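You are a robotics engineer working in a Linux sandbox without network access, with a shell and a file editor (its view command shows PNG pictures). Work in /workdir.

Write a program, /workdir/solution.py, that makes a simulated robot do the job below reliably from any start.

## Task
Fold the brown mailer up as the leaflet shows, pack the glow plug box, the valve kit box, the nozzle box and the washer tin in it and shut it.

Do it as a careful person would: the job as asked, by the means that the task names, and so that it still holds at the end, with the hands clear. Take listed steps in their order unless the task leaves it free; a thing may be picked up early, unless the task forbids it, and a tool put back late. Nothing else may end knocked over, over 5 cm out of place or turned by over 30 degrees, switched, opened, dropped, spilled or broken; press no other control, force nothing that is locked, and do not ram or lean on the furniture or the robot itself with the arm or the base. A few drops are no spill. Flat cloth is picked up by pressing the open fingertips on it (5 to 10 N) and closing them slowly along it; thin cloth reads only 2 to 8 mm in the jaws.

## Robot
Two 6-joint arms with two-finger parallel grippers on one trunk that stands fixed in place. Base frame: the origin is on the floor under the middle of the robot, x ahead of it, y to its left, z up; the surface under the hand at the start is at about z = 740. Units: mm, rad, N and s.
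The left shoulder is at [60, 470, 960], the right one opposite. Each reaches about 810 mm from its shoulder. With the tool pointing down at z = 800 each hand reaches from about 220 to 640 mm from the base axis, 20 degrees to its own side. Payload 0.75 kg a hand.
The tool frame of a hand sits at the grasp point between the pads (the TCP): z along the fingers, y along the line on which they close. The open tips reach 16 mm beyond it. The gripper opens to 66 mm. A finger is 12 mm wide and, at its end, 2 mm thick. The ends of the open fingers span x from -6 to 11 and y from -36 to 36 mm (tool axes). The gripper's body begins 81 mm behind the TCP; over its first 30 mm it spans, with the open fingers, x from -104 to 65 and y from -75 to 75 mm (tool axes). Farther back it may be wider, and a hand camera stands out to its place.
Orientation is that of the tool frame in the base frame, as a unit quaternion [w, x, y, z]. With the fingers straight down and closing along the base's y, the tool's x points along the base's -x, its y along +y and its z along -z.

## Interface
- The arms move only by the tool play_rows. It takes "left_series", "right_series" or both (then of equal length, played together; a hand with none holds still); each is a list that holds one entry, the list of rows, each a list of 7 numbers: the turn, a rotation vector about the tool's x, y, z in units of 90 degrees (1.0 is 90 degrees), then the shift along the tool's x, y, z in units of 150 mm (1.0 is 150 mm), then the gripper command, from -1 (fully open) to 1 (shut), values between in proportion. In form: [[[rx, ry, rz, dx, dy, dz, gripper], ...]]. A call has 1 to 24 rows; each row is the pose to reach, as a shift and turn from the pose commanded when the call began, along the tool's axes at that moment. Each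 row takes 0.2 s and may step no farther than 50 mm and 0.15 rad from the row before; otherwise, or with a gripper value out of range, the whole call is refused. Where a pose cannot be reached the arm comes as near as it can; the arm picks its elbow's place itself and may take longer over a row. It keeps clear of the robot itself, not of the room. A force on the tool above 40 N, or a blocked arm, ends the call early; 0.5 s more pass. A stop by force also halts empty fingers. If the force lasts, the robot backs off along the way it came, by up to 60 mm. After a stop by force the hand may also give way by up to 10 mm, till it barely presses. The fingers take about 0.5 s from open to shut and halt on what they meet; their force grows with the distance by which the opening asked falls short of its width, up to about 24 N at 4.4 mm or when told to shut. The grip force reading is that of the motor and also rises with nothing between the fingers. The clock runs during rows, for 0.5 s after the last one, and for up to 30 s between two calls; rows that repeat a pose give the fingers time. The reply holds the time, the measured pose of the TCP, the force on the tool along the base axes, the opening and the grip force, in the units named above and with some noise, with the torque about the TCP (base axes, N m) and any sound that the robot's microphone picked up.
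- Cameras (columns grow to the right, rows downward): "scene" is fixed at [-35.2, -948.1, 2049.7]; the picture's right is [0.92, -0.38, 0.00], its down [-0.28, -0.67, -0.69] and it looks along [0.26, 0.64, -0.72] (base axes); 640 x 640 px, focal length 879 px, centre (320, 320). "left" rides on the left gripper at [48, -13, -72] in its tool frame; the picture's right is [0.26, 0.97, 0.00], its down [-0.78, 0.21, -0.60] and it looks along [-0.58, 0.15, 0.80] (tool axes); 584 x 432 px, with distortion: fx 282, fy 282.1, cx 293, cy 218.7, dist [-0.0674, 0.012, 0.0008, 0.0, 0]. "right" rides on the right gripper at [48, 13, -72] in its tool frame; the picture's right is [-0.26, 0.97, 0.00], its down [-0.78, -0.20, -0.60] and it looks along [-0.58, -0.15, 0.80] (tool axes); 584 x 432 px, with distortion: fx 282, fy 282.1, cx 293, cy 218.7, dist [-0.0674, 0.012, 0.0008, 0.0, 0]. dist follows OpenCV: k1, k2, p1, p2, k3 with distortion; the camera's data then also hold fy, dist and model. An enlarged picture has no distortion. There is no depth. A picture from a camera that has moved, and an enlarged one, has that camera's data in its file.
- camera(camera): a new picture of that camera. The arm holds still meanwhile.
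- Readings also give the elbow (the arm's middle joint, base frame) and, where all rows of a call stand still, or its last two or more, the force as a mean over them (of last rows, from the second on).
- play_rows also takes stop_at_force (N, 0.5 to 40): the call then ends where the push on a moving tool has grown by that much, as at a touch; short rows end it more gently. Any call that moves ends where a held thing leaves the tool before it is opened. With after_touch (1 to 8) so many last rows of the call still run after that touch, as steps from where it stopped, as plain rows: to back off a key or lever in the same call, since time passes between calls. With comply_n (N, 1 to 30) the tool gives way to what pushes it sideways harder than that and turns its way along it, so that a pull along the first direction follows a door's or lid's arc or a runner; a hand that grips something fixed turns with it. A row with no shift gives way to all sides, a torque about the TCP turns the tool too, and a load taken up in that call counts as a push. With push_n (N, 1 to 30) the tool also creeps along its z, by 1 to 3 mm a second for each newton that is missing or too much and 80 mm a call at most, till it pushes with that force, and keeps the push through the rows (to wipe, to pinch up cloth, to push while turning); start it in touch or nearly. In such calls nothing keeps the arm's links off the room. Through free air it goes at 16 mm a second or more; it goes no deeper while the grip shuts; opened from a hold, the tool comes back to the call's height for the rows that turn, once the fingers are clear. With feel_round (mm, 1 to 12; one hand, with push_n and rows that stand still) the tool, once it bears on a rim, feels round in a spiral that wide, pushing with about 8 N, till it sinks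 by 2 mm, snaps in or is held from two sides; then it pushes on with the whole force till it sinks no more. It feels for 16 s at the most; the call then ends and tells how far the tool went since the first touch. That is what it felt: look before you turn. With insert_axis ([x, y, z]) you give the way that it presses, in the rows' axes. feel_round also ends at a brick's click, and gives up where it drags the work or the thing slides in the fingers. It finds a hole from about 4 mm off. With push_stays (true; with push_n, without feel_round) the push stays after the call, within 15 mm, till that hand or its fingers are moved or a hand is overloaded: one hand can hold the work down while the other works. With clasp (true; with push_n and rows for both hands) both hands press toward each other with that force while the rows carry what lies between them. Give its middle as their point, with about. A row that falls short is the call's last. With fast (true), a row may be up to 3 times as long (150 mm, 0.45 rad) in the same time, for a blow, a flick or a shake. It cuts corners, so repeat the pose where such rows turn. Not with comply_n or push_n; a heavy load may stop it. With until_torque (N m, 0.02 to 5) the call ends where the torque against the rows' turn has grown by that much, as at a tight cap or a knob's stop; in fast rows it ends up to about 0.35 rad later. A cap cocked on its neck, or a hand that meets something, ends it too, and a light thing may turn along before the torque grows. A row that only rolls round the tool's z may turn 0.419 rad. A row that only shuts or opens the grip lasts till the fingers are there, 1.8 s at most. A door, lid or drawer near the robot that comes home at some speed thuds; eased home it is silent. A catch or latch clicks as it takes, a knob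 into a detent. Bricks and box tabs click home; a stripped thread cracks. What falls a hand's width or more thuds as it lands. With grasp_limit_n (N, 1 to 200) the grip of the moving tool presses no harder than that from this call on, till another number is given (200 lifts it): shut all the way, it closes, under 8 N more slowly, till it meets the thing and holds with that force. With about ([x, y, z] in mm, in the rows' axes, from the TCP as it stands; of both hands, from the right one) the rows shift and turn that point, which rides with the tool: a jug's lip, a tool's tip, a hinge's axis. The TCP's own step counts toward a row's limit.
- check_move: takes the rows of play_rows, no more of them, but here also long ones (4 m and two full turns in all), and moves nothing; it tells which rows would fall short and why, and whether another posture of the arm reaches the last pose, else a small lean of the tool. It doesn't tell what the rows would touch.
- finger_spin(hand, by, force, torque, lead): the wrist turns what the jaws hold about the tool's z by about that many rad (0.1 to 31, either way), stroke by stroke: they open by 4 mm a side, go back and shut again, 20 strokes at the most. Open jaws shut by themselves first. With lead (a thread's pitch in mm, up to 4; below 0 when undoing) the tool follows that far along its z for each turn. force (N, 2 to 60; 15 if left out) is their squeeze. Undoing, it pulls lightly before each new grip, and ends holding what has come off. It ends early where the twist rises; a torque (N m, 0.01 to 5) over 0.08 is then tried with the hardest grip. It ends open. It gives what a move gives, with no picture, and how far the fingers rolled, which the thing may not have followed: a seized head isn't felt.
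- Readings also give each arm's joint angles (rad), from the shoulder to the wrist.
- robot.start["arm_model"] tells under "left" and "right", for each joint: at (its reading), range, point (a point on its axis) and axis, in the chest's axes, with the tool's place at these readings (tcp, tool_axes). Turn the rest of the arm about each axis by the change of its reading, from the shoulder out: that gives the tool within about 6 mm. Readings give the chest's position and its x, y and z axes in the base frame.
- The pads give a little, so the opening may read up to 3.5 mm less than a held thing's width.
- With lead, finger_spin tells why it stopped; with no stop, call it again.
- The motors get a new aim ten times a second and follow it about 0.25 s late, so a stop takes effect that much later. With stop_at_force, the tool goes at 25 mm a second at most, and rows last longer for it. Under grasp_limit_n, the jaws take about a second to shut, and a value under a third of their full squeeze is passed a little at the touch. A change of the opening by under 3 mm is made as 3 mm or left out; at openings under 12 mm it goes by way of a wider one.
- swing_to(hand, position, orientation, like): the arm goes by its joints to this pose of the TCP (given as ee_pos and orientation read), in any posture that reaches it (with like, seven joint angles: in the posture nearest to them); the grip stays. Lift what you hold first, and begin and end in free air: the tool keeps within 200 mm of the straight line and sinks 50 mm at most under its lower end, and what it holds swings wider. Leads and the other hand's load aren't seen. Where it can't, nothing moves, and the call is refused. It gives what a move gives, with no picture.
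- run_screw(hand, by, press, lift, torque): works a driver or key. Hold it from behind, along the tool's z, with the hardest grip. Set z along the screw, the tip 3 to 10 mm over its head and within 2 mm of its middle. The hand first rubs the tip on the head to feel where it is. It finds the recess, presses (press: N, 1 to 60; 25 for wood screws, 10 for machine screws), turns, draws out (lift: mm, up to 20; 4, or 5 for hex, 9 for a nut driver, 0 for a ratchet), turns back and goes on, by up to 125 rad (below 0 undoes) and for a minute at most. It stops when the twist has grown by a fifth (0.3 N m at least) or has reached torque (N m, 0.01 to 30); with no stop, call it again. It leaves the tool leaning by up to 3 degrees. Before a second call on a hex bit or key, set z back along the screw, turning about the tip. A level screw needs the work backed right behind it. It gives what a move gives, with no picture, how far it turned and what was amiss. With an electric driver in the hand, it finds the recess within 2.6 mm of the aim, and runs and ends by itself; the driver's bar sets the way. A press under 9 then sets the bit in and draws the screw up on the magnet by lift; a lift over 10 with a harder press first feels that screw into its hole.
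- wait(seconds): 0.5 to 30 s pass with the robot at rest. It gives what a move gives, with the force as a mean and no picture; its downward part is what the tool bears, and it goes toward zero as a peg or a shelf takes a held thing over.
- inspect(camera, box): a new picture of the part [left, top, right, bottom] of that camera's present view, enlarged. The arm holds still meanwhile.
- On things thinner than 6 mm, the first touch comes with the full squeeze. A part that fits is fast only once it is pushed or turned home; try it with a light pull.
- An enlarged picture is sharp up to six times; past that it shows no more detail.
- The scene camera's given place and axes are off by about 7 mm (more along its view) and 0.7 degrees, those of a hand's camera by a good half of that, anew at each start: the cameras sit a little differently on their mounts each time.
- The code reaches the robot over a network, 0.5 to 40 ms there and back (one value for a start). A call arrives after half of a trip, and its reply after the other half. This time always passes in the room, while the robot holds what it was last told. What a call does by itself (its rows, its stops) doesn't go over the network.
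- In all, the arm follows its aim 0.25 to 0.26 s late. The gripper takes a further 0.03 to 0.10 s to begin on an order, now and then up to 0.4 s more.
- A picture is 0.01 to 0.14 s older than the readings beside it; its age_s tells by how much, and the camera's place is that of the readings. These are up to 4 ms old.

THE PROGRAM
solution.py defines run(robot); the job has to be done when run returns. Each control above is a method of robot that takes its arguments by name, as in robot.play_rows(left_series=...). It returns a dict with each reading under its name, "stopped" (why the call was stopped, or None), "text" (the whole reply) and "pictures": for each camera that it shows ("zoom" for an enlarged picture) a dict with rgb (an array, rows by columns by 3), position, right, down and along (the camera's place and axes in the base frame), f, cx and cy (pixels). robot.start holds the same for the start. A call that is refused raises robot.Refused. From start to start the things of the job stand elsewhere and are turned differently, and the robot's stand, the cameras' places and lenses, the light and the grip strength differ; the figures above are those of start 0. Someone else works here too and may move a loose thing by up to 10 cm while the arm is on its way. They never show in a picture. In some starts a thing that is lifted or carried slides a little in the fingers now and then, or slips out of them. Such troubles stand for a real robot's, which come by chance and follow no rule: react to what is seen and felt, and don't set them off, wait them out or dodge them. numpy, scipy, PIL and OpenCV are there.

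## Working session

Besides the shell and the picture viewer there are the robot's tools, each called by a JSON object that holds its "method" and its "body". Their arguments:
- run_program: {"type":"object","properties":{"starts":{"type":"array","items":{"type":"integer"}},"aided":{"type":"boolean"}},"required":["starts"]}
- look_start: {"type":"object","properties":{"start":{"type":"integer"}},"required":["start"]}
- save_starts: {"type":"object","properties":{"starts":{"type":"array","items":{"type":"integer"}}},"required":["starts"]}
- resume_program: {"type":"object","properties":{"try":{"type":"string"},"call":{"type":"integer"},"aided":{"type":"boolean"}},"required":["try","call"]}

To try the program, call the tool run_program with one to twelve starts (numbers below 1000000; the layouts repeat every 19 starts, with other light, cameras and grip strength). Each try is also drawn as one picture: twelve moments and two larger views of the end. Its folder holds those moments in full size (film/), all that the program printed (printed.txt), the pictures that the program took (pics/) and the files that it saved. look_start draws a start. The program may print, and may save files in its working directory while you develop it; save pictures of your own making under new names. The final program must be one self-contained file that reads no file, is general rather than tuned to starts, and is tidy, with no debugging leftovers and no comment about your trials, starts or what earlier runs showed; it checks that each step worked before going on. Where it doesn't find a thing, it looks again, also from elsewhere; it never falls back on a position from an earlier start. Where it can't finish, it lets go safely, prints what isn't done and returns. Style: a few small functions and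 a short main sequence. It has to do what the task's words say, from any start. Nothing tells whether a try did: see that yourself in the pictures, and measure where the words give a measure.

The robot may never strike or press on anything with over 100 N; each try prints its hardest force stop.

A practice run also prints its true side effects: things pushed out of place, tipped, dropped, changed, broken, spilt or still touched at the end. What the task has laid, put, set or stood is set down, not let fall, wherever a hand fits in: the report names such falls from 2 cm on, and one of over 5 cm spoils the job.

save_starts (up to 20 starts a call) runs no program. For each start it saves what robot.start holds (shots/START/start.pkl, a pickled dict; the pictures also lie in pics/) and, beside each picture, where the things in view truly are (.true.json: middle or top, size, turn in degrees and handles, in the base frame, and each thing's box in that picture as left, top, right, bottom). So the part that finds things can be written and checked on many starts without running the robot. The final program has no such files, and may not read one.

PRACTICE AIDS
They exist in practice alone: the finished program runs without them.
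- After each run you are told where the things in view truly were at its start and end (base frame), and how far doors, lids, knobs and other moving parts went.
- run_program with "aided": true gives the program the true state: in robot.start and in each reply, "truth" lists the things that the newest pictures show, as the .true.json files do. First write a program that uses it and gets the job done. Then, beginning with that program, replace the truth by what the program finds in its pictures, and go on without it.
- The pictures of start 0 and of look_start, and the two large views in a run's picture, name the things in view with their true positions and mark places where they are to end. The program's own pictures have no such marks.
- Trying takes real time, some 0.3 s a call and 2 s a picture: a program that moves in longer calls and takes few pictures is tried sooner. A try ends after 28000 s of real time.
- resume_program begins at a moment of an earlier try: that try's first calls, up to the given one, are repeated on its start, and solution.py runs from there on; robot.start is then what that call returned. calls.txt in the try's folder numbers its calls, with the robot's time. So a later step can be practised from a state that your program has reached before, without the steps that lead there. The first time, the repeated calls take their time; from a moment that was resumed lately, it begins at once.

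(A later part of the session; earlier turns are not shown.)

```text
truly, at the end (base frame, mm): orange t-shirt middle [350.0, 513.0, 783.0], its own corners (two of the hem, then the upper outer ends) [[232.0, 502.0, 749.0], [387.0, 533.0, 745.0], [263.0, 389.0, 756.0], [265.0, 586.0, 749.0]], the middle of its top edge [485.0, 454.0, 746.0], 14% lying open; blue cloth middle [403.0, -434.0, 758.0], its own corners [[519.0, -391.0, 751.0], [483.0, -473.0, 741.0], [305.0, -427.0, 741.0], [401.0, -343.0, 748.0]], 26% lying open; brown mailer right wall top middle [354.0, 262.0, 800.0], turned to 82.5 degrees (shut 90.0, open 0.0); laundry tray middle [358.0, 506.0, 762.0], turned -84.0 degrees; brown mailer right outer wall middle [354.0, 266.0, 771.0], turned to 89.6 degrees (shut 90.0, open 0.0); brown mailer right lid wing middle [356.0, 253.0, 776.0], turned to 93.1 degrees (shut 90.0, open 0.0); brown mailer right inner wall middle [355.0, 259.0, 772.0], turned to 96.7 degrees (shut 90.0, open 0.0); brown mailer lid middle [377.0, 175.0, 797.0], turned to 91.2 degrees (shut 90.0, open 0.0); brown mailer back wall middle [325.0, 162.0, 771.0], turned to 91.3 degrees (shut 90.0, open 0.0); brown mailer front wall middle [430.0, 189.0, 770.0], turned to 89.1 degrees (shut 90.0, open 0.0); spares board middle [444.0, -218.0, 746.0], turned -89.0 degrees; brown mailer left wall top middle [400.0, 88.0, 799.0], turned to 94.4 degrees (shut 90.0, open 0.0); brown mailer left inner wall middle [399.0, 91.0, 770.0], turned to 84.8 degrees (shut 90.0, open 0.0)
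truly, parts that move: brown mailer front wall turns from 90 (shut) to 0 (open) degrees: 0 at the start, 0 to 143.4 on the way, 89.1 at the end; brown mailer right front ear turns from 90 (shut) to 0 (open) degrees: -0 at the start, -14.6 to 164.8 on the way, 89.5 at the end; brown mailer right outer wall turns from 90 (shut) to 0 (open) degrees: -0 at the start, -0.4 to 90.6 on the way, 89.6 at the end; brown mailer right wall top turns from 90 (shut) to 0 (open) degrees: 0 at the start, -0.9 to 98.8 on the way, 82.5 at the end; brown mailer back wall turns from 90 (shut) to 0 (open) degrees: -0 at the start, -0 to 140.1 on the way, 91.3 at the end; brown mailer right back ear turns from 90 (shut) to 0 (open) degrees: 0 at the start, -8.2 to 152.8 on the way, 89.5 at the end; brown mailer left front ear turns from 90 (shut) to 0 (open) degrees: -0 at the start, -14.6 to 154 on the way, 89.5 at the end; brown mailer right inner wall turns from 90 (shut) to 0 (open) degrees: 0 at the start, 0 to 100.1 on the way, 96.7 at the end

start 129: the program ran to its end; ended at 3 s after 6 calls; force stops 0; side effects: none; picture: runs/108_start129/film.png
truly, at the start (base frame, mm): brown mailer middle [375.0, 359.0, 741.0], turned -67.0 degrees; glow plug box middle [571.0, 43.0, 762.0], turned -77.0 degrees; brown mailer inside top [379.0, 360.0, 743.0], turned -67.0 degrees; valve kit box middle [502.0, 61.0, 761.0], turned -77.0 degrees; nozzle box middle [387.0, 49.0, 762.0], turned -83.0 degrees; washer tin middle [450.0, -21.0, 761.0], turned -80.0 degrees; brown mailer back wall middle [451.0, 392.0, 741.0], turned to -0.0 degrees (shut 90.0, open 0.0); brown mailer left back ear middle [405.0, 495.0, 741.0], turned to 0.0 degrees (shut 90.0,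 open 0.0); brown mailer lid middle [526.0, 424.0, 741.0], turned to -0.0 degrees (shut 90.0, open 0.0); brown mailer right back ear middle [495.0, 287.0, 741.0], turned to 0.0 degrees (shut 90.0, open 0.0); brown mailer left outer wall middle [326.0, 471.0, 741.0], turned to -0.0 degrees (shut 90.0, open 0.0); brown mailer front wall middle [299.0, 326.0, 741.0], turned to 0.0 degrees (shut 90.0, open 0.0); brown mailer right outer wall middle [424.0, 246.0, 741.0], turned to -0.0 degrees (shut 90.0, open 0.0); brown mailer left lid wing middle [486.0, 519.0, 741.0], turned to 0.0 degrees (shut 90.0, open 0.0); brown mailer left wall top middle [314.0, 501.0, 741.0], turned to 0.0 degrees (shut 90.0, open 0.0); brown mailer right lid wing middle [568.0, 329.0, 741.0], turned to 0.0 degrees (shut 90.0, open 0.0)
truly, at the end (base frame, mm): brown mailer middle [375.0, 359.0, 741.0], turned -67.0 degrees; glow plug box middle [571.0, 43.0, 762.0], turned -77.0 degrees; brown mailer inside top [379.0, 360.0, 743.0], turned -67.0 degrees; valve kit box middle [502.0, 61.0, 761.0], turned -77.0 degrees; nozzle box middle [387.0, 49.0, 762.0], turned -83.0 degrees; washer tin middle [450.0, -21.0, 761.0], turned -80.0 degrees; brown mailer left outer wall middle [326.0, 471.0, 741.0], turned to -0.0 degrees (shut 90.0, open 0.0); brown mailer left front ear middle [255.0, 430.0, 741.0], turned to -0.0 degrees (shut 90.0, open 0.0); brown mailer left wall top middle [314.0, 501.0, 741.0], turned to 0.0 degrees (shut 90.0, open 0.0); brown mailer left inner wall middle [301.0, 530.0, 741.0], turned to 0.0 degrees (shut 90.0, open 0.0); brown mailer left back ear middle [405.0, 495.0, 741.0], turned to 0.0 degrees (shut 90.0, open 0.0); brown mailer front wall middle [299.0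, 326.0, 741.0], turned to 0.0 degrees (shut 90.0, open 0.0); brown mailer back wall middle [451.0, 392.0, 741.0], turned to -0.0 degrees (shut 90.0, open 0.0); brown mailer left lid wing middle [486.0, 519.0, 741.0], turned to 0.0 degrees (shut 90.0, open 0.0); brown mailer lid middle [526.0, 424.0, 741.0], turned to -0.0 degrees (shut 90.0, open 0.0); brown mailer right front ear middle [345.0, 222.0, 741.0], turned to -0.0 degrees (shut 90.0, open 0.0)
truly, parts that move: brown mailer back wall turns from 90 (shut) to 0 (open) degrees: -0 at the start, -0 to -0 on the way, -0 at the end; brown mailer left back ear turns from 90 (shut) to 0 (open) degrees: 0 at the start, 0 to 0 on the way, 0 at the end; brown mailer lid turns from 90 (shut) to 0 (open) degrees: -0 at the start, -0 to -0 on the way, -0 at the end; brown mailer right back ear turns from 90 (shut) to 0 (open) degrees: 0 at the start, 0 to 0 on the way, 0 at the end; brown mailer left outer wall turns from 90 (shut) to 0 (open) degrees: -0 at the start, -0 to -0 on the way, -0 at the end; brown mailer front wall turns from 90 (shut) to 0 (open) degrees: 0 at the start, 0 to 0 on the way, 0 at the end; brown mailer right outer wall turns from 90 (shut) to 0 (open) degrees: -0 at the start, -0 to -0 on the way, -0 at the end; brown mailer left lid wing turns from 90 (shut) to 0 (open) degrees: 0 at the start, 0 to 0 on the way, 0 at the end
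Could not find the mailer (attempt 1 of 4): the right hand's camera could not make out the flat mailer
Could not find the mailer (attempt 2 of 4): the right hand's camera could not make out the flat mailer
Could not find the mailer (attempt 3 of 4): the right hand's camera could not make out the flat mailer
Could not find the mailer (attempt 4 of 4): the right hand's camera could not make out the flat mailer
Not done: find the mailer, lift an ear, lift the front wall, fold up the front wall, lift the back wall, fold up the back wall, fold the left side, fold the left wing, fold the right side, fold the right wing, find the things, pack the things, shut the lid

start 130: the program ran to its end; ended at 1568 s after 657 calls; force stops 0; side effects: none; picture: runs/108_start130/film.png
truly, at the start (base frame, mm): brown mailer middle [375.0, 136.0, 741.0], turned -88.0 degrees; glow plug box middle [531.0, -235.0, 762.0], turned -81.0 degrees; brown mailer inside top [379.0, 136.0, 743.0], turned -88.0 degrees; valve kit box middle [465.0, -211.0, 761.0], turned -81.0 degrees; nozzle box middle [348.0, -215.0, 762.0], turned -87.0 degrees; washer tin middle [406.0, -289.0, 761.0], turned -84.0 degrees; brown mailer right outer wall middle [380.0, 13.0, 741.0], turned to -0.0 degrees (shut 90.0, open 0.0); brown mailer right front ear middle [298.0, 19.0, 741.0], turned to -0.0 degrees (shut 90.0, open 0.0); brown mailer front wall middle [292.0, 132.0, 741.0], turned to 0.0 degrees (shut 90.0, open 0.0); brown mailer right wall top middle [381.0, -19.0, 741.0], turned to 0.0 degrees (shut 90.0, open 0.0); brown mailer right back ear middle [461.0, 25.0, 741.0], turned to 0.0 degrees (shut 90.0, open 0.0); brown mailer right inner wall middle [382.0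, -51.0, 741.0], turned to 0.0 degrees (shut 90.0, open 0.0); brown mailer back wall middle [458.0, 139.0, 741.0], turned to -0.0 degrees (shut 90.0, open 0.0); spares board middle [440.0, -244.0, 746.0], turned -84.0 degrees; brown mailer left front ear middle [289.0, 246.0, 741.0], turned to -0.0 degrees (shut 90.0, open 0.0); brown mailer left outer wall middle [370.0, 258.0, 741.0], turned to -0.0 degrees (shut 90.0, open 0.0)
truly, at the end (base frame, mm): brown mailer middle [378.0, 176.0, 741.0], turned 102.0 degrees; orange t-shirt middle [348.0, 515.0, 783.0], its own corners (two of the hem, then the upper outer ends) [[230.0, 507.0, 749.0], [386.0, 534.0, 745.0], [258.0, 393.0, 756.0], [265.0, 591.0, 749.0]], the middle of its top edge [481.0, 454.0, 746.0], 14% lying open; blue cloth middle [380.0, -432.0, 758.0], its own corners [[497.0, -393.0, 751.0], [459.0, -474.0, 741.0], [282.0, -423.0, 741.0], [380.0, -341.0, 748.0]], 26% lying open; brown mailer right wall top middle [358.0, 264.0, 800.0], turned to 84.1 degrees (shut 90.0, open 0.0); laundry tray middle [356.0, 508.0, 762.0], turned -86.0 degrees; brown mailer right outer wall middle [358.0, 268.0, 771.0], turned to 89.5 degrees (shut 90.0, open 0.0); brown mailer right lid wing middle [360.0, 255.0, 776.0], turned to 93.3 degrees (shut 90.0, open 0.0); brown mailer right inner wall middle [359.0, 261.0, 772.0], turned to 95.1 degrees (shut 90.0, open 0.0); brown mailer lid middle [378.0, 176.0, 797.0], turned to 91.2 degrees (shut 90.0, open 0.0); spares board middle [440.0, -244.0, 746.0], turned -84.0 degrees; brown mailer back wall middle [326.0, 165.0, 771.0], turned to 91.3 degrees (shut 90.0, open 0.0); brown mailer front wall middle [431.0, 188.0, 770.0], turned to 89.1 degrees (shut 90.0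, open 0.0); brown mailer left wall top middle [397.0, 88.0, 799.0], turned to 94.6 degrees (shut 90.0, open 0.0); brown mailer left lid wing middle [395.0, 96.0, 776.0], turned to 88.9 degrees (shut 90.0, open 0.0); brown mailer left inner wall middle [397.0, 92.0, 770.0], turned to 84.7 degrees (shut 90.0, open 0.0); brown mailer left outer wall middle [398.0, 85.0, 771.0], turned to 89.6 degrees (shut 90.0, open 0.0)
truly, parts that move: brown mailer right outer wall turns from 90 (shut) to 0 (open) degrees: -0 at the start, -3.1 to 90.6 on the way, 89.5 at the end; brown mailer right front ear turns from 90 (shut) to 0 (open) degrees: -0 at the start, -8.4 to 162.6 on the way, 89.5 at the end; brown mailer front wall turns from 90 (shut) to 0 (open) degrees: 0 at the start, 0 to 140.5 on the way, 89.1 at the end; brown mailer right wall top turns from 90 (shut) to 0 (open) degrees: 0 at the start, -1.7 to 98.2 on the way, 84.1 at the end; brown mailer right back ear turns from 90 (shut) to 0 (open) degrees: 0 at the start, -14.6 to 155.7 on the way, 89.5 at the end; brown mailer right inner wall turns from 90 (shut) to 0 (open) degrees: 0 at the start, 0 to 98.4 on the way, 95.1 at the end; brown mailer back wall turns from 90 (shut) to 0 (open) degrees: -0 at the start, -0.1 to 143.1 on the way, 91.3 at the end; brown mailer left front ear turns from 90 (shut) to 0 (open) degrees: -0 at the start, -8.4 to 149.8 on the way, 89.5 at the end

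start 131: the program ran to its end; ended at 1302 s after 569 calls; force stops 0; side effects: none; picture: runs/108_start131/film.png
truly, at the start (base frame, mm): brown mailer middle [371.0, 315.0, 741.0], turned -77.0 degrees; glow plug box middle [539.0, -18.0, 762.0], turned -86.0 degrees; brown mailer inside top [375.0, 316.0, 743.0], turned -77.0 degrees; valve kit box middle [475.0, 11.0, 761.0], turned -86.0 degrees; nozzle box middle [359.0, 18.0, 762.0], turned -92.0 degrees; washer tin middle [410.0, -62.0, 761.0], turned -89.0 degrees; spares board middle [447.0, -19.0, 746.0], turned -89.0 degrees; brown mailer right inner wall middle [412.0, 133.0, 741.0], turned to 0.0 degrees (shut 90.0, open 0.0); brown mailer right wall top middle [405.0, 164.0, 741.0], turned to 0.0 degrees (shut 90.0, open 0.0); brown mailer left outer wall middle [345.0, 434.0, 741.0], turned to -0.0 degrees (shut 90.0, open 0.0); brown mailer back wall middle [452.0, 333.0, 741.0], turned to -0.0 degrees (shut 90.0, open 0.0); brown mailer right front ear middle [316.0, 186.0, 741.0], turned to -0.0 degrees (shut 90.0, open 0.0); brown mailer left back ear middle [426.0, 443.0, 741.0], turned to 0.0 degrees (shut 90.0, open 0.0); brown mailer front wall middle [290.0, 297.0, 741.0], turned to 0.0 degrees (shut 90.0, open 0.0); blue cloth middle [416.0, -251.0, 758.0], its own corners [[531.0, -204.0, 751.0], [498.0, -287.0, 741.0], [318.0, -247.0, 741.0], [411.0, -160.0, 748.0]], 26% lying open; brown mailer right outer wall middle [398.0, 195.0, 741.0], turned to -0.0 degrees (shut 90.0, open 0.0)
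truly, at the end (base frame, mm): brown mailer right wall top middle [342.0, 316.0, 800.0], turned to 81.9 degrees (shut 90.0, open 0.0); brown mailer right outer wall middle [341.0, 319.0, 771.0], turned to 89.6 degrees (shut 90.0, open 0.0); brown mailer right lid wing middle [344.0, 307.0, 776.0], turned to 93.2 degrees (shut 90.0, open 0.0); brown mailer right inner wall middle [343.0, 312.0, 772.0], turned to 97.3 degrees (shut 90.0, open 0.0); brown mailer lid middle [365.0, 229.0, 797.0], turned to 91.2 degrees (shut 90.0, open 0.0); brown mailer back wall middle [314.0, 215.0, 771.0], turned to 91.3 degrees (shut 90.0, open 0.0); brown mailer front wall middle [418.0, 243.0, 770.0], turned to 89.1 degrees (shut 90.0, open 0.0); blue cloth middle [416.0, -251.0, 758.0], its own corners [[531.0, -204.0, 751.0], [498.0, -287.0, 741.0], [318.0, -247.0, 741.0], [411.0, -160.0, 748.0]], 26% lying open; orange t-shirt middle [330.0, 694.0, 783.0], its own corners (two of the hem, then the upper outer ends) [[212.0, 678.0, 749.0], [366.0, 715.0, 745.0], [247.0, 566.0, 756.0], [242.0, 764.0, 749.0]], the middle of its top edge [466.0, 640.0, 746.0], 14% lying open; laundry tray middle [338.0, 687.0, 762.0], turned -82.0 degrees; brown mailer left wall top middle [389.0, 142.0, 799.0], turned to 94.8 degrees (shut 90.0, open 0.0); brown mailer left lid wing middle [386.0, 150.0, 776.0], turned to 90.3 degrees (shut 90.0, open 0.0); brown mailer left inner wall middle [388.0, 145.0, 770.0], turned to 84.5 degrees (shut 90.0, open 0.0); brown mailer left outer wall middle [390.0, 138.0, 771.0], turned to 89.6 degrees (shut 90.0, open 0.0)
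truly, parts that move: brown mailer right inner wall turns from 90 (shut) to 0 (open) degrees: 0 at the start, 0 to 100 on the way, 97.3 at the end; brown mailer right wall top turns from 90 (shut) to 0 (open) degrees: 0 at the start, -0.4 to 98.2 on the way, 81.9 at the end; brown mailer left outer wall turns from 90 (shut) to 0 (open) degrees: -0 at the start, -5 to 90.5 on the way, 89.6 at the end; brown mailer back wall turns from 90 (shut) to 0 (open) degrees: -0 at the start, -0 to 141.1 on the way, 91.3 at the end; brown mailer right front ear turns from 90 (shut) to 0 (open) degrees: -0 at the start, -19.9 to 157.8 on the way, 89.5 at the end; brown mailer left back ear turns from 90 (shut) to 0 (open) degrees: 0 at the start, -13.1 to 152 on the way, 89.5 at the end; brown mailer front wall turns from 90 (shut) to 0 (open) degrees: 0 at the start, 0 to 145.2 on the way, 89.1 at the end; brown mailer right outer wall turns from 90 (shut) to 0 (open) degrees: -0 at the start, -0.3 to 90.6 on the way, 89.6 at the end

start 132: the program ran to its end; ended at 1510 s after 649 calls; force stops 0; side effects: none; picture: runs/108_start132/film.png
truly, at the start (base frame, mm): brown mailer middle [372.0, 259.0, 741.0], turned -74.0 degrees; glow plug box middle [544.0, -84.0, 762.0], turned -84.0 degrees; brown mailer inside top [376.0, 260.0, 743.0], turned -74.0 degrees; valve kit box middle [479.0, -58.0, 761.0], turned -84.0 degrees; nozzle box middle [363.0, -56.0, 762.0], turned -90.0 degrees; washer tin middle [417.0, -133.0, 761.0], turned -87.0 degrees; brown mailer right outer wall middle [406.0, 141.0, 741.0], turned to -0.0 degrees (shut 90.0, open 0.0); brown mailer back wall middle [453.0, 281.0, 741.0], turned to -0.0 degrees (shut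 90.0, open 0.0); brown mailer right back ear middle [482.0, 172.0, 741.0], turned to 0.0 degrees (shut 90.0, open 0.0); brown mailer front wall middle [293.0, 236.0, 741.0], turned to 0.0 degrees (shut 90.0, open 0.0); brown mailer right wall top middle [414.0, 110.0, 741.0], turned to 0.0 degrees (shut 90.0, open 0.0); brown mailer right front ear middle [325.0, 127.0, 741.0], turned to -0.0 degrees (shut 90.0, open 0.0); brown mailer right inner wall middle [423.0, 79.0, 741.0], turned to 0.0 degrees (shut 90.0, open 0.0); brown mailer lid middle [531.0, 303.0, 741.0], turned to -0.0 degrees (shut 90.0, open 0.0); brown mailer right lid wing middle [559.0, 204.0, 741.0], turned to 0.0 degrees (shut 90.0, open 0.0); brown mailer left outer wall middle [339.0, 377.0, 741.0], turned to -0.0 degrees (shut 90.0, open 0.0)
truly, at the end (base frame, mm): brown mailer left wall top middle [359.0, 350.0, 799.0], turned to 94.8 degrees (shut 90.0, open 0.0); brown mailer left lid wing middle [362.0, 342.0, 776.0], turned to 89.8 degrees (shut 90.0, open 0.0); brown mailer left outer wall middle [358.0, 353.0, 771.0], turned to 89.5 degrees (shut 90.0, open 0.0); brown mailer left inner wall middle [360.0, 346.0, 770.0], turned to 84.4 degrees (shut 90.0, open 0.0); brown mailer lid middle [386.0, 264.0, 797.0], turned to 91.1 degrees (shut 90.0, open 0.0); orange t-shirt middle [322.0, 631.0, 783.0], its own corners (two of the hem, then the upper outer ends) [[204.0, 614.0, 749.0], [358.0, 653.0, 745.0], [241.0, 503.0, 756.0], [233.0, 700.0, 749.0]], the middle of its top edge [459.0, 580.0, 746.0], 14% lying open; blue cloth middle [423.0, -311.0, 758.0], its own corners [[537.0, -263.0, 751.0], [506.0, -347.0, 741.0], [326.0, -309.0, 741.0], [417.0, -220.0, 748.0]], 26%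 lying open; brown mailer front wall middle [334.0, 248.0, 770.0], turned to 89.1 degrees (shut 90.0, open 0.0); brown mailer back wall middle [437.0, 280.0, 771.0], turned to 91.3 degrees (shut 90.0, open 0.0); laundry tray middle [330.0, 625.0, 762.0], turned -81.0 degrees; brown mailer right wall top middle [413.0, 178.0, 800.0], turned to 82.8 degrees (shut 90.0, open 0.0); brown mailer right inner wall middle [411.0, 181.0, 772.0], turned to 96.4 degrees (shut 90.0, open 0.0); brown mailer right outer wall middle [414.0, 174.0, 771.0], turned to 89.6 degrees (shut 90.0, open 0.0)
truly, parts that move: brown mailer right outer wall turns from 90 (shut) to 0 (open) degrees: -0 at the start, -0.6 to 90.6 on the way, 89.6 at the end; brown mailer back wall turns from 90 (shut) to 0 (open) degrees: -0 at the start, -0.1 to 141.9 on the way, 91.3 at the end; brown mailer right back ear turns from 90 (shut) to 0 (open) degrees: 0 at the start, -12.1 to 159.2 on the way, 89.5 at the end; brown mailer front wall turns from 90 (shut) to 0 (open) degrees: 0 at the start, 0 to 141.8 on the way, 89.1 at the end; brown mailer right wall top turns from 90 (shut) to 0 (open) degrees: 0 at the start, -0.3 to 98.6 on the way, 82.8 at the end; brown mailer right front ear turns from 90 (shut) to 0 (open) degrees: -0 at the start, -11.3 to 156.8 on the way, 89.5 at the end; brown mailer right inner wall turns from 90 (shut) to 0 (open) degrees: 0 at the start, 0 to 100.2 on the way, 96.4 at the end; brown mailer lid turns from 90 (shut) to 0 (open) degrees: -0 at the start, -3.8 to 91.2 on the way, 91.1 at the end

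start 133: the program ran to its end; ended at 1464 s after 637 calls; force stops 0; side effects: none; picture: runs/108_start133/film.png
truly, at the start (base frame, mm): brown mailer middle [368.0, 226.0, 741.0], turned -86.0 degrees; glow plug box middle [544.0, -131.0, 762.0], turned -83.0 degrees; brown mailer inside top [372.0, 227.0, 743.0], turned -86.0 degrees; valve kit box middle [478.0, -105.0, 761.0], turned -83.0 degrees; nozzle box middle [362.0, -106.0, 762.0], turned -89.0 degrees; washer tin middle [418.0, -182.0, 761.0], turned -86.0 degrees; brown mailer right front ear middle [294.0, 108.0, 741.0], turned to -0.0 degrees (shut 90.0, open 0.0); brown mailer right outer wall middle [376.0, 104.0, 741.0], turned to -0.0 degrees (shut 90.0, open 0.0); brown mailer right wall top middle [378.0, 72.0, 741.0], turned to 0.0 degrees (shut 90.0, open 0.0); brown mailer front wall middle [285.0, 221.0, 741.0], turned to 0.0 degrees (shut 90.0, open 0.0); brown mailer right inner wall middle [380.0, 40.0, 741.0], turned to 0.0 degrees (shut 90.0, open 0.0); brown mailer right back ear middle [456.0, 118.0, 741.0], turned to 0.0 degrees (shut 90.0, open 0.0); brown mailer back wall middle [451.0, 232.0, 741.0], turned to -0.0 degrees (shut 90.0, open 0.0); spares board middle [452.0, -137.0, 746.0], turned -86.0 degrees; brown mailer left front ear middle [279.0, 334.0, 741.0], turned to -0.0 degrees (shut 90.0, open 0.0); brown mailer right lid wing middle [539.0, 134.0, 741.0], turned to 0.0 degrees (shut 90.0, open 0.0)
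truly, at the end (base frame, mm): brown mailer left wall top middle [350.0, 307.0, 799.0], turned to 94.7 degrees (shut 90.0, open 0.0); brown mailer left outer wall middle [350.0, 310.0, 771.0], turned to 89.6 degrees (shut 90.0, open 0.0); brown mailer left lid wing middle [353.0, 300.0, 776.0], turned to 88.9 degrees (shut 90.0, open 0.0); brown mailer left inner wall middle [352.0, 304.0, 770.0], turned to 84.5 degrees (shut 90.0, open 0.0); blue cloth middle [396.0, -345.0, 758.0], its own corners [[513.0, -305.0, 751.0], [475.0, -386.0, 741.0], [299.0, -335.0, 741.0], [396.0, -254.0, 748.0]], 26% lying open; orange t-shirt middle [367.0, 603.0, 783.0], its own corners (two of the hem, then the upper outer ends) [[249.0, 595.0, 749.0], [405.0, 622.0, 745.0], [277.0, 481.0, 756.0], [284.0, 678.0, 749.0]], the middle of its top edge [500.0, 541.0, 746.0], 14% lying open; brown mailer lid middle [376.0, 221.0, 797.0], turned to 91.2 degrees (shut 90.0, open 0.0); laundry tray middle [375.0, 596.0, 762.0], turned -86.0 degrees; brown mailer front wall middle [324.0, 205.0, 770.0], turned to 89.1 degrees (shut 90.0, open 0.0); brown mailer tuck flap middle [326.0, 206.0, 769.0], turned to 88.4 degrees (shut 90.0, open 0.0); brown mailer back wall middle [427.0, 236.0, 771.0], turned to 91.3 degrees (shut 90.0, open 0.0); brown mailer right wall top middle [401.0, 134.0, 800.0], turned to 82.1 degrees (shut 90.0, open 0.0); brown mailer right lid wing middle [399.0, 143.0, 776.0], turned to 93.0 degrees (shut 90.0, open 0.0); brown mailer right inner wall middle [400.0, 138.0, 772.0], turned to 97.1 degrees (shut 90.0, open 0.0); brown mailer right outer wall middle [402.0, 131.0, 771.0], turned to 89.6 degrees (shut 90.0, open 0.0); spares board middle [452.0, -137.0,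 746.0], turned -86.0 degrees
truly, parts that move: brown mailer right front ear turns from 90 (shut) to 0 (open) degrees: -0 at the start, -9.8 to 155.3 on the way, 89.5 at the end; brown mailer right outer wall turns from 90 (shut) to 0 (open) degrees: -0 at the start, -3.8 to 90.6 on the way, 89.6 at the end; brown mailer right wall top turns from 90 (shut) to 0 (open) degrees: 0 at the start, -0.4 to 98.3 on the way, 82.1 at the end; brown mailer front wall turns from 90 (shut) to 0 (open) degrees: 0 at the start, 0 to 141.1 on the way, 89.1 at the end; brown mailer right inner wall turns from 90 (shut) to 0 (open) degrees: 0 at the start, 0 to 100.1 on the way, 97.1 at the end; brown mailer right back ear turns from 90 (shut) to 0 (open) degrees: 0 at the start, -8.6 to 160.3 on the way, 89.5 at the end; brown mailer back wall turns from 90 (shut) to 0 (open) degrees: -0 at the start, -0.2 to 140.2 on the way, 91.3 at the end; brown mailer left front ear turns from 90 (shut) to 0 (open) degrees: -0 at the start, -9.8 to 156 on the way, 89.5 at the end

start 134: the program ran to its end; ended at 1681 s after 716 calls; force stops 0; side effects: none; picture: runs/108_start134/film.png
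truly, at the start (base frame, mm): brown mailer middle [397.0, 155.0, 741.0], turned -64.0 degrees; glow plug box middle [515.0, -230.0, 762.0], turned -93.0 degrees; brown mailer inside top [400.0, 157.0, 743.0], turned -64.0 degrees; valve kit box middle [454.0, -193.0, 761.0], turned -93.0 degrees; nozzle box middle [340.0, -173.0, 762.0], turned -99.0 degrees; washer tin middle [381.0, -258.0, 761.0], turned -96.0 degrees; brown mailer front wall middle [322.0, 119.0, 741.0], turned to 0.0 degrees (shut 90.0, open 0.0); brown mailer right front ear middle [374.0, 17.0, 741.0], turned to -0.0 degrees (shut 90.0, open 0.0); blue cloth middle [363.0, -409.0, 758.0], its own corners [[484.0, -383.0, 751.0], [438.0, -460.0, 741.0], [268.0, -389.0, 741.0], [374.0, -319.0, 748.0]], 26% lying open; brown mailer right outer wall middle [451.0, 46.0, 741.0], turned to -0.0 degrees (shut 90.0, open 0.0); spares board middle [423.0, -220.0, 746.0], turned -96.0 degrees; brown mailer right wall top middle [465.0, 17.0, 741.0], turned to 0.0 degrees (shut 90.0, open 0.0); brown mailer right inner wall middle [480.0, -12.0, 741.0], turned to 0.0 degrees (shut 90.0, open 0.0); yellow peg middle [628.0, -332.0, 746.0], turned 3.0 degrees; brown mailer left front ear middle [273.0, 221.0, 741.0], turned to -0.0 degrees (shut 90.0, open 0.0); red peg middle [630.0, -282.0, 746.0], turned -6.0 degrees
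truly, at the end (base frame, mm): blue cloth middle [363.0, -409.0, 758.0], its own corners [[484.0, -383.0, 751.0], [438.0, -460.0, 741.0], [268.0, -389.0, 741.0], [374.0, -319.0, 748.0]], 26% lying open; brown mailer left wall top middle [330.0, 254.0, 799.0], turned to 94.7 degrees (shut 90.0, open 0.0); orange t-shirt middle [440.0, 536.0, 783.0], its own corners (two of the hem, then the upper outer ends) [[321.0, 541.0, 749.0], [479.0, 550.0, 745.0], [336.0, 424.0, 756.0], [366.0, 620.0, 749.0]], the middle of its top edge [565.0, 459.0, 746.0], 14% lying open; brown mailer left outer wall middle [329.0, 257.0, 771.0], turned to 89.6 degrees (shut 90.0, open 0.0); brown mailer left lid wing middle [333.0, 246.0, 776.0], turned to 91.5 degrees (shut 90.0, open 0.0); brown mailer left inner wall middle [331.0, 250.0, 770.0], turned to 84.6 degrees (shut 90.0, open 0.0); laundry tray middle [446.0, 528.0, 762.0], turned -92.0 degrees; brown mailer lid middle [360.0, 169.0, 797.0], turned to 91.1 degrees (shut 90.0, open 0.0); brown mailer back wall middle [410.0, 186.0, 771.0], turned to 91.3 degrees (shut 90.0, open 0.0); spares board middle [423.0, -220.0, 746.0], turned -96.0 degrees; brown mailer front wall middle [308.0, 150.0, 770.0], turned to 89.1 degrees (shut 90.0, open 0.0); brown mailer right wall top middle [389.0, 83.0, 800.0], turned to 82.3 degrees (shut 90.0, open 0.0); brown mailer right lid wing middle [387.0, 93.0, 776.0], turned to 94.8 degrees (shut 90.0, open 0.0)
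truly, parts that move: brown mailer front wall turns from 90 (shut) to 0 (open) degrees: 0 at the start, 0 to 140.2 on the way, 89.1 at the end; brown mailer right front ear turns from 90 (shut) to 0 (open) degrees: -0 at the start, -7.8 to 161 on the way, 89.5 at the end; brown mailer right outer wall turns from 90 (shut) to 0 (open) degrees: -0 at the start, -0.8 to 90.6 on the way, 89.6 at the end; brown mailer right wall top turns from 90 (shut) to 0 (open) degrees: 0 at the start, -0.9 to 98.5 on the way, 82.3 at the end; brown mailer right inner wall turns from 90 (shut) to 0 (open) degrees: 0 at the start, 0 to 99.8 on the way, 97 at the end; brown mailer left front ear turns from 90 (shut) to 0 (open) degrees: -0 at the start, -7.8 to 150.9 on the way, 89.5 at the end; brown mailer left inner wall turns from 90 (shut) to 0 (open) degrees: 0 at the start, 0 to 106.3 on the way, 84.6 at the end; brown mailer left wall top turns from 90 (shut) to 0 (open) degrees: 0 at the start, -0.3 to 95.1 on the way, 94.7 at the end

start 135: the program ran to its end; ended at 1731 s after 709 calls; force stops 0; side effects: none; picture: runs/108_start135/film.png
truly, at the start (base frame, mm): brown mailer middle [438.0, 228.0, 741.0], turned -67.0 degrees; glow plug box middle [564.0, -96.0, 762.0], turned -81.0 degrees; brown mailer inside top [441.0, 229.0, 743.0], turned -67.0 degrees; valve kit box middle [497.0, -73.0, 761.0], turned -81.0 degrees; nozzle box middle [381.0, -78.0, 762.0], turned -87.0 degrees; washer tin middle [440.0, -152.0, 761.0], turned -84.0 degrees; brown mailer front wall middle [361.0, 196.0, 741.0], turned to 0.0 degrees (shut 90.0, open 0.0); brown mailer left outer wall middle [390.0, 341.0, 741.0], turned to -0.0 degrees (shut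 90.0, open 0.0); brown mailer back wall middle [514.0, 260.0, 741.0], turned to -0.0 degrees (shut 90.0, open 0.0); brown mailer left front ear middle [318.0, 301.0, 741.0], turned to -0.0 degrees (shut 90.0, open 0.0); spares board middle [473.0, -106.0, 746.0], turned -84.0 degrees; brown mailer left wall top middle [378.0, 370.0, 741.0], turned to 0.0 degrees (shut 90.0, open 0.0); brown mailer left back ear middle [469.0, 364.0, 741.0], turned to 0.0 degrees (shut 90.0, open 0.0); brown mailer right outer wall middle [485.0, 115.0, 741.0], turned to -0.0 degrees (shut 90.0, open 0.0); brown mailer right front ear middle [406.0, 91.0, 741.0], turned to -0.0 degrees (shut 90.0, open 0.0); brown mailer left inner wall middle [365.0, 400.0, 741.0], turned to 0.0 degrees (shut 90.0, open 0.0)
truly, at the end (base frame, mm): brown mailer right wall top middle [364.0, 300.0, 800.0], turned to 83.7 degrees (shut 90.0, open 0.0); orange t-shirt middle [391.0, 601.0, 783.0], its own corners (two of the hem, then the upper outer ends) [[273.0, 591.0, 749.0], [428.0, 621.0, 745.0], [303.0, 477.0, 756.0], [307.0, 675.0, 749.0]], the middle of its top edge [525.0, 541.0, 746.0], 14% lying open; brown mailer right outer wall middle [363.0, 303.0, 771.0], turned to 89.6 degrees (shut 90.0, open 0.0); brown mailer right lid wing middle [365.0, 291.0, 776.0], turned to 93.5 degrees (shut 90.0, open 0.0); brown mailer right inner wall middle [365.0, 296.0, 772.0], turned to 95.5 degrees (shut 90.0, open 0.0); blue cloth middle [436.0, -346.0, 758.0], its own corners [[553.0, -305.0, 751.0], [516.0, -386.0, 741.0], [338.0, -338.0, 741.0], [435.0, -255.0, 748.0]], 26% lying open; laundry tray middle [399.0, 594.0, 762.0], turned -85.0 degrees; brown mailer lid middle [383.0, 212.0,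 797.0], turned to 91.2 degrees (shut 90.0, open 0.0); brown mailer back wall middle [331.0, 200.0, 771.0], turned to 91.3 degrees (shut 90.0, open 0.0); brown mailer front wall middle [437.0, 224.0, 770.0], turned to 89.1 degrees (shut 90.0, open 0.0); brown mailer left wall top middle [403.0, 124.0, 799.0], turned to 94.8 degrees (shut 90.0, open 0.0); brown mailer left lid wing middle [401.0, 132.0, 776.0], turned to 89.8 degrees (shut 90.0, open 0.0); brown mailer left inner wall middle [402.0, 128.0, 770.0], turned to 84.4 degrees (shut 90.0, open 0.0); brown mailer left outer wall middle [404.0, 121.0, 771.0], turned to 89.5 degrees (shut 90.0, open 0.0)
truly, parts that move: brown mailer front wall turns from 90 (shut) to 0 (open) degrees: 0 at the start, 0 to 138.4 on the way, 89.1 at the end; brown mailer left outer wall turns from 90 (shut) to 0 (open) degrees: -0 at the start, -7.5 to 90.5 on the way, 89.5 at the end; brown mailer back wall turns from 90 (shut) to 0 (open) degrees: -0 at the start, -0.4 to 145.8 on the way, 91.3 at the end; brown mailer left front ear turns from 90 (shut) to 0 (open) degrees: -0 at the start, -5.2 to 159.5 on the way, 89.5 at the end; brown mailer left wall top turns from 90 (shut) to 0 (open) degrees: 0 at the start, -0.9 to 95 on the way, 94.8 at the end; brown mailer left back ear turns from 90 (shut) to 0 (open) degrees: 0 at the start, -24.8 to 152.6 on the way, 89.5 at the end; brown mailer right outer wall turns from 90 (shut) to 0 (open) degrees: -0 at the start, -1.5 to 90.6 on the way, 89.6 at the end; brown mailer right front ear turns from 90 (shut) to 0 (open) degrees: -0 at the start, -5.2 to 156.1 on the way, 89.5 at the end

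start 136: the program ran to its end; ended at 1642 s after 691 calls; force stops 0; side effects: none; picture: runs/108_start136/film.png
truly, at the start (base frame, mm): brown mailer middle [403.0, 209.0, 741.0], turned -68.0 degrees; glow plug box middle [603.0, -98.0, 762.0], turned -75.0 degrees; brown mailer inside top [407.0, 211.0, 743.0], turned -68.0 degrees; valve kit box middle [534.0, -82.0, 761.0], turned -75.0 degrees; nozzle box middle [419.0, -99.0, 762.0], turned -81.0 degrees; washer tin middle [485.0, -167.0, 761.0], turned -78.0 degrees; brown mailer front wall middle [327.0, 178.0, 741.0], turned to 0.0 degrees (shut 90.0, open 0.0); brown mailer right front ear middle [370.0, 73.0, 741.0], turned to -0.0 degrees (shut 90.0, open 0.0); brown mailer right outer wall middle [449.0, 96.0, 741.0], turned to -0.0 degrees (shut 90.0, open 0.0); brown mailer right wall top middle [461.0, 66.0, 741.0], turned to 0.0 degrees (shut 90.0, open 0.0); brown mailer back wall middle [481.0, 240.0, 741.0], turned to -0.0 degrees (shut 90.0, open 0.0); brown mailer right back ear middle [522.0, 134.0, 741.0], turned to 0.0 degrees (shut 90.0, open 0.0); brown mailer left front ear middle [285.0, 284.0, 741.0], turned to -0.0 degrees (shut 90.0, open 0.0); brown mailer right inner wall middle [473.0, 36.0, 741.0], turned to 0.0 degrees (shut 90.0, open 0.0); brown mailer left outer wall middle [358.0, 323.0, 741.0], turned to -0.0 degrees (shut 90.0, open 0.0); brown mailer left back ear middle [437.0, 345.0, 741.0], turned to 0.0 degrees (shut 90.0, open 0.0)
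truly, at the end (base frame, mm): orange t-shirt middle [341.0, 589.0, 783.0], its own corners (two of the hem, then the upper outer ends) [[225.0, 563.0, 749.0], [376.0, 613.0, 745.0], [270.0, 454.0, 756.0], [248.0, 651.0, 749.0]], the middle of its top edge [482.0, 547.0, 746.0], 14% lying open; brown mailer right wall top middle [360.0, 277.0, 800.0], turned to 83.5 degrees (shut 90.0, open 0.0); brown mailer right outer wall middle [359.0, 281.0, 771.0], turned to 89.6 degrees (shut 90.0, open 0.0); laundry tray middle [350.0, 583.0, 762.0], turned -77.0 degrees; brown mailer right inner wall middle [360.0, 274.0, 772.0], turned to 95.8 degrees (shut 90.0, open 0.0); blue cloth middle [510.0, -344.0, 758.0], its own corners [[621.0, -288.0, 751.0], [595.0, -374.0, 741.0], [413.0, -349.0, 741.0], [497.0, -254.0, 748.0]], 26% lying open; brown mailer lid middle [380.0, 189.0, 797.0], turned to 91.2 degrees (shut 90.0, open 0.0); brown mailer back wall middle [328.0, 177.0, 771.0], turned to 91.3 degrees (shut 90.0, open 0.0); brown mailer front wall middle [433.0, 202.0, 770.0], turned to 89.1 degrees (shut 90.0, open 0.0); brown mailer left wall top middle [401.0, 102.0, 799.0], turned to 94.6 degrees (shut 90.0, open 0.0); brown mailer left lid wing middle [398.0, 110.0, 776.0], turned to 90.6 degrees (shut 90.0, open 0.0); brown mailer left inner wall middle [400.0, 105.0, 770.0], turned to 84.7 degrees (shut 90.0, open 0.0); brown mailer left outer wall middle [401.0, 98.0, 771.0], turned to 89.6 degrees (shut 90.0, open 0.0)
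truly, parts that move: brown mailer front wall turns from 90 (shut) to 0 (open) degrees: 0 at the start, 0 to 143.4 on the way, 89.1 at the end; brown mailer right front ear turns from 90 (shut) to 0 (open) degrees: -0 at the start, -14.7 to 167.4 on the way, 89.5 at the end; brown mailer right outer wall turns from 90 (shut) to 0 (open) degrees: -0 at the start, -2.2 to 90.6 on the way, 89.6 at the end; brown mailer right wall top turns from 90 (shut) to 0 (open) degrees: 0 at the start, -3.5 to 98.3 on the way, 83.5 at the end; brown mailer back wall turns from 90 (shut) to 0 (open) degrees: -0 at the start, -0 to 141 on the way, 91.3 at the end; brown mailer right back ear turns from 90 (shut) to 0 (open) degrees: 0 at the start, -10.2 to 154.5 on the way, 89.5 at the end; brown mailer left front ear turns from 90 (shut) to 0 (open) degrees: -0 at the start, -14.7 to 153.3 on the way, 89.5 at the end; brown mailer right inner wall turns from 90 (shut) to 0 (open) degrees: 0 at the start, 0 to 99.9 on the way, 95.8 at the end

start 137: the program ran to its end; ended at 1581 s after 722 calls; force stops 0; side effects: none; picture: runs/108_start137/film.png
truly, at the start (base frame, mm): brown mailer middle [379.0, 329.0, 741.0], turned -66.0 degrees; glow plug box middle [573.0, -12.0, 762.0], turned -74.0 degrees; brown mailer inside top [382.0, 330.0, 743.0], turned -66.0 degrees; valve kit box middle [504.0, 3.0, 761.0], turned -74.0 degrees; nozzle box middle [389.0, -14.0, 762.0], turned -80.0 degrees; washer tin middle [455.0, -81.0, 761.0], turned -77.0 degrees; brown mailer back wall middle [455.0, 362.0, 741.0], turned to -0.0 degrees (shut 90.0, open 0.0); brown mailer front wall middle [303.0, 295.0, 741.0], turned to 0.0 degrees (shut 90.0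, open 0.0); brown mailer right outer wall middle [428.0, 217.0, 741.0], turned to -0.0 degrees (shut 90.0, open 0.0); brown mailer right back ear middle [499.0, 258.0, 741.0], turned to 0.0 degrees (shut 90.0, open 0.0); brown mailer right front ear middle [350.0, 192.0, 741.0], turned to -0.0 degrees (shut 90.0, open 0.0); brown mailer right wall top middle [441.0, 187.0, 741.0], turned to 0.0 degrees (shut 90.0, open 0.0); brown mailer left outer wall middle [329.0, 441.0, 741.0], turned to -0.0 degrees (shut 90.0, open 0.0); brown mailer left back ear middle [408.0, 466.0, 741.0], turned to 0.0 degrees (shut 90.0, open 0.0); brown mailer lid middle [529.0, 395.0, 741.0], turned to -0.0 degrees (shut 90.0, open 0.0); brown mailer left front ear middle [258.0, 400.0, 741.0], turned to -0.0 degrees (shut 90.0, open 0.0)
truly, at the end (base frame, mm): brown mailer right wall top middle [346.0, 367.0, 800.0], turned to 87.8 degrees (shut 90.0, open 0.0); brown mailer right lid wing middle [348.0, 359.0, 776.0], turned to 92.9 degrees (shut 90.0, open 0.0); brown mailer right outer wall middle [345.0, 371.0, 771.0], turned to 89.5 degrees (shut 90.0, open 0.0); brown mailer lid middle [376.0, 282.0, 797.0], turned to 91.2 degrees (shut 90.0, open 0.0); brown mailer back wall middle [326.0, 265.0, 771.0], turned to 91.3 degrees (shut 90.0, open 0.0); brown mailer front wall middle [427.0, 301.0, 770.0], turned to 89.1 degrees (shut 90.0, open 0.0); brown mailer tuck flap middle [424.0, 300.0, 769.0], turned to 88.4 degrees (shut 90.0, open 0.0); brown mailer left wall top middle [406.0, 197.0, 799.0], turned to 94.9 degrees (shut 90.0, open 0.0); orange t-shirt middle [291.0, 701.0, 783.0], its own corners (two of the hem, then the upper outer ends) [[175.0, 677.0, 749.0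], [326.0, 725.0, 745.0], [218.0, 568.0, 756.0], [199.0, 765.0, 749.0]], the middle of its top edge [432.0, 657.0, 746.0], 14% lying open; brown mailer left inner wall middle [405.0, 201.0, 770.0], turned to 84.4 degrees (shut 90.0, open 0.0); brown mailer left outer wall middle [407.0, 194.0, 771.0], turned to 89.5 degrees (shut 90.0, open 0.0); blue cloth middle [446.0, -234.0, 758.0], its own corners [[558.0, -180.0, 751.0], [531.0, -265.0, 741.0], [349.0, -238.0, 741.0], [435.0, -144.0, 748.0]], 26% lying open; laundry tray middle [300.0, 695.0, 762.0], turned -78.0 degrees
truly, parts that move: brown mailer back wall turns from 90 (shut) to 0 (open) degrees: -0 at the start, -0 to 141 on the way, 91.3 at the end; brown mailer front wall turns from 90 (shut) to 0 (open) degrees: 0 at the start, 0 to 140.5 on the way, 89.1 at the end; brown mailer right outer wall turns from 90 (shut) to 0 (open) degrees: -0 at the start, -1.6 to 90.6 on the way, 89.5 at the end; brown mailer right back ear turns from 90 (shut) to 0 (open) degrees: 0 at the start, -10.2 to 161.9 on the way, 89.5 at the end; brown mailer right front ear turns from 90 (shut) to 0 (open) degrees: -0 at the start, -8.5 to 158.1 on the way, 89.5 at the end; brown mailer right wall top turns from 90 (shut) to 0 (open) degrees: 0 at the start, -0.3 to 97.8 on the way, 87.8 at the end; brown mailer left outer wall turns from 90 (shut) to 0 (open) degrees: -0 at the start, -4.9 to 90.5 on the way, 89.5 at the end; brown mailer left back ear turns from 90 (shut) to 0 (open) degrees: 0 at the start, -13 to 157.9 on the way, 89.5 at the end
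Could not fold the right side (attempt 1 of 4): the innerR panel does not stay folded
```

```bash
cd /workdir; ls; ls runs | grep '^108'; ls runs/108_start128; wc solution.py; mkdir -p bak19; cp solution.py bak19/solution_108.py; cp -r dev bak19/dev
```

```text
bak12
bak13
bak14
bak16
bak17
bak18
dev
geo.py
pics
rect.py
runs
shots
solution.py
start0
108_start126
108_start127
108_start128
108_start129
108_start130
108_start131
108_start132
108_start133
108_start134
108_start135
108_start136
108_start137
calls.txt
film
film.png
pics
printed.txt
solution.py
 1733 12353 86893 solution.py
```

```bash
cd /workdir; for d in runs/108_start*; do echo == $d; cat $d/printed.txt | cut -c1-200; tail -1 $d/calls.txt | cut -c1-150; done
```

```text
== runs/108_start126
674 1600.8 s swing_to
== runs/108_start127
Could not shut the lid (attempt 1 of 4): the flap did not go in behind the front wall
Could not shut the lid (attempt 2 of 4): there is no place where the hands can do it
Could not shut the lid (attempt 3 of 4): there is no place where the hands can do it
Could not shut the lid (attempt 4 of 4): there is no place where the hands can do it
Not done: shut the lid
703 1702.4 s swing_to
== runs/108_start128
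635 1497.6 s swing_to
== runs/108_start129
Could not find the mailer (attempt 1 of 4): the right hand's camera could not make out the flat mailer
Could not find the mailer (attempt 2 of 4): the right hand's camera could not make out the flat mailer
Could not find the mailer (attempt 3 of 4): the right hand's camera could not make out the flat mailer
Could not find the mailer (attempt 4 of 4): the right hand's camera could not make out the flat mailer
Not done: find the mailer, lift an ear, lift the front wall, fold up the front wall, lift the back wall, fold up the back wall, fold the left side, fold the left wing, fold the right side, fold the ri
6 3.3 s camera
== runs/108_start130
657 1568.2 s swing_to
== runs/108_start131
569 1302.4 s swing_to
== runs/108_start132
649 1509.9 s swing_to
== runs/108_start133
637 1464.2 s swing_to
== runs/108_start134
716 1680.7 s swing_to
== runs/108_start135
709 1731.4 s swing_to
== runs/108_start136
691 1642.0 s swing_to
== runs/108_start137
Could not fold the right side (attempt 1 of 4): the innerR panel does not stay folded
722 1581.2 s swing_to
```

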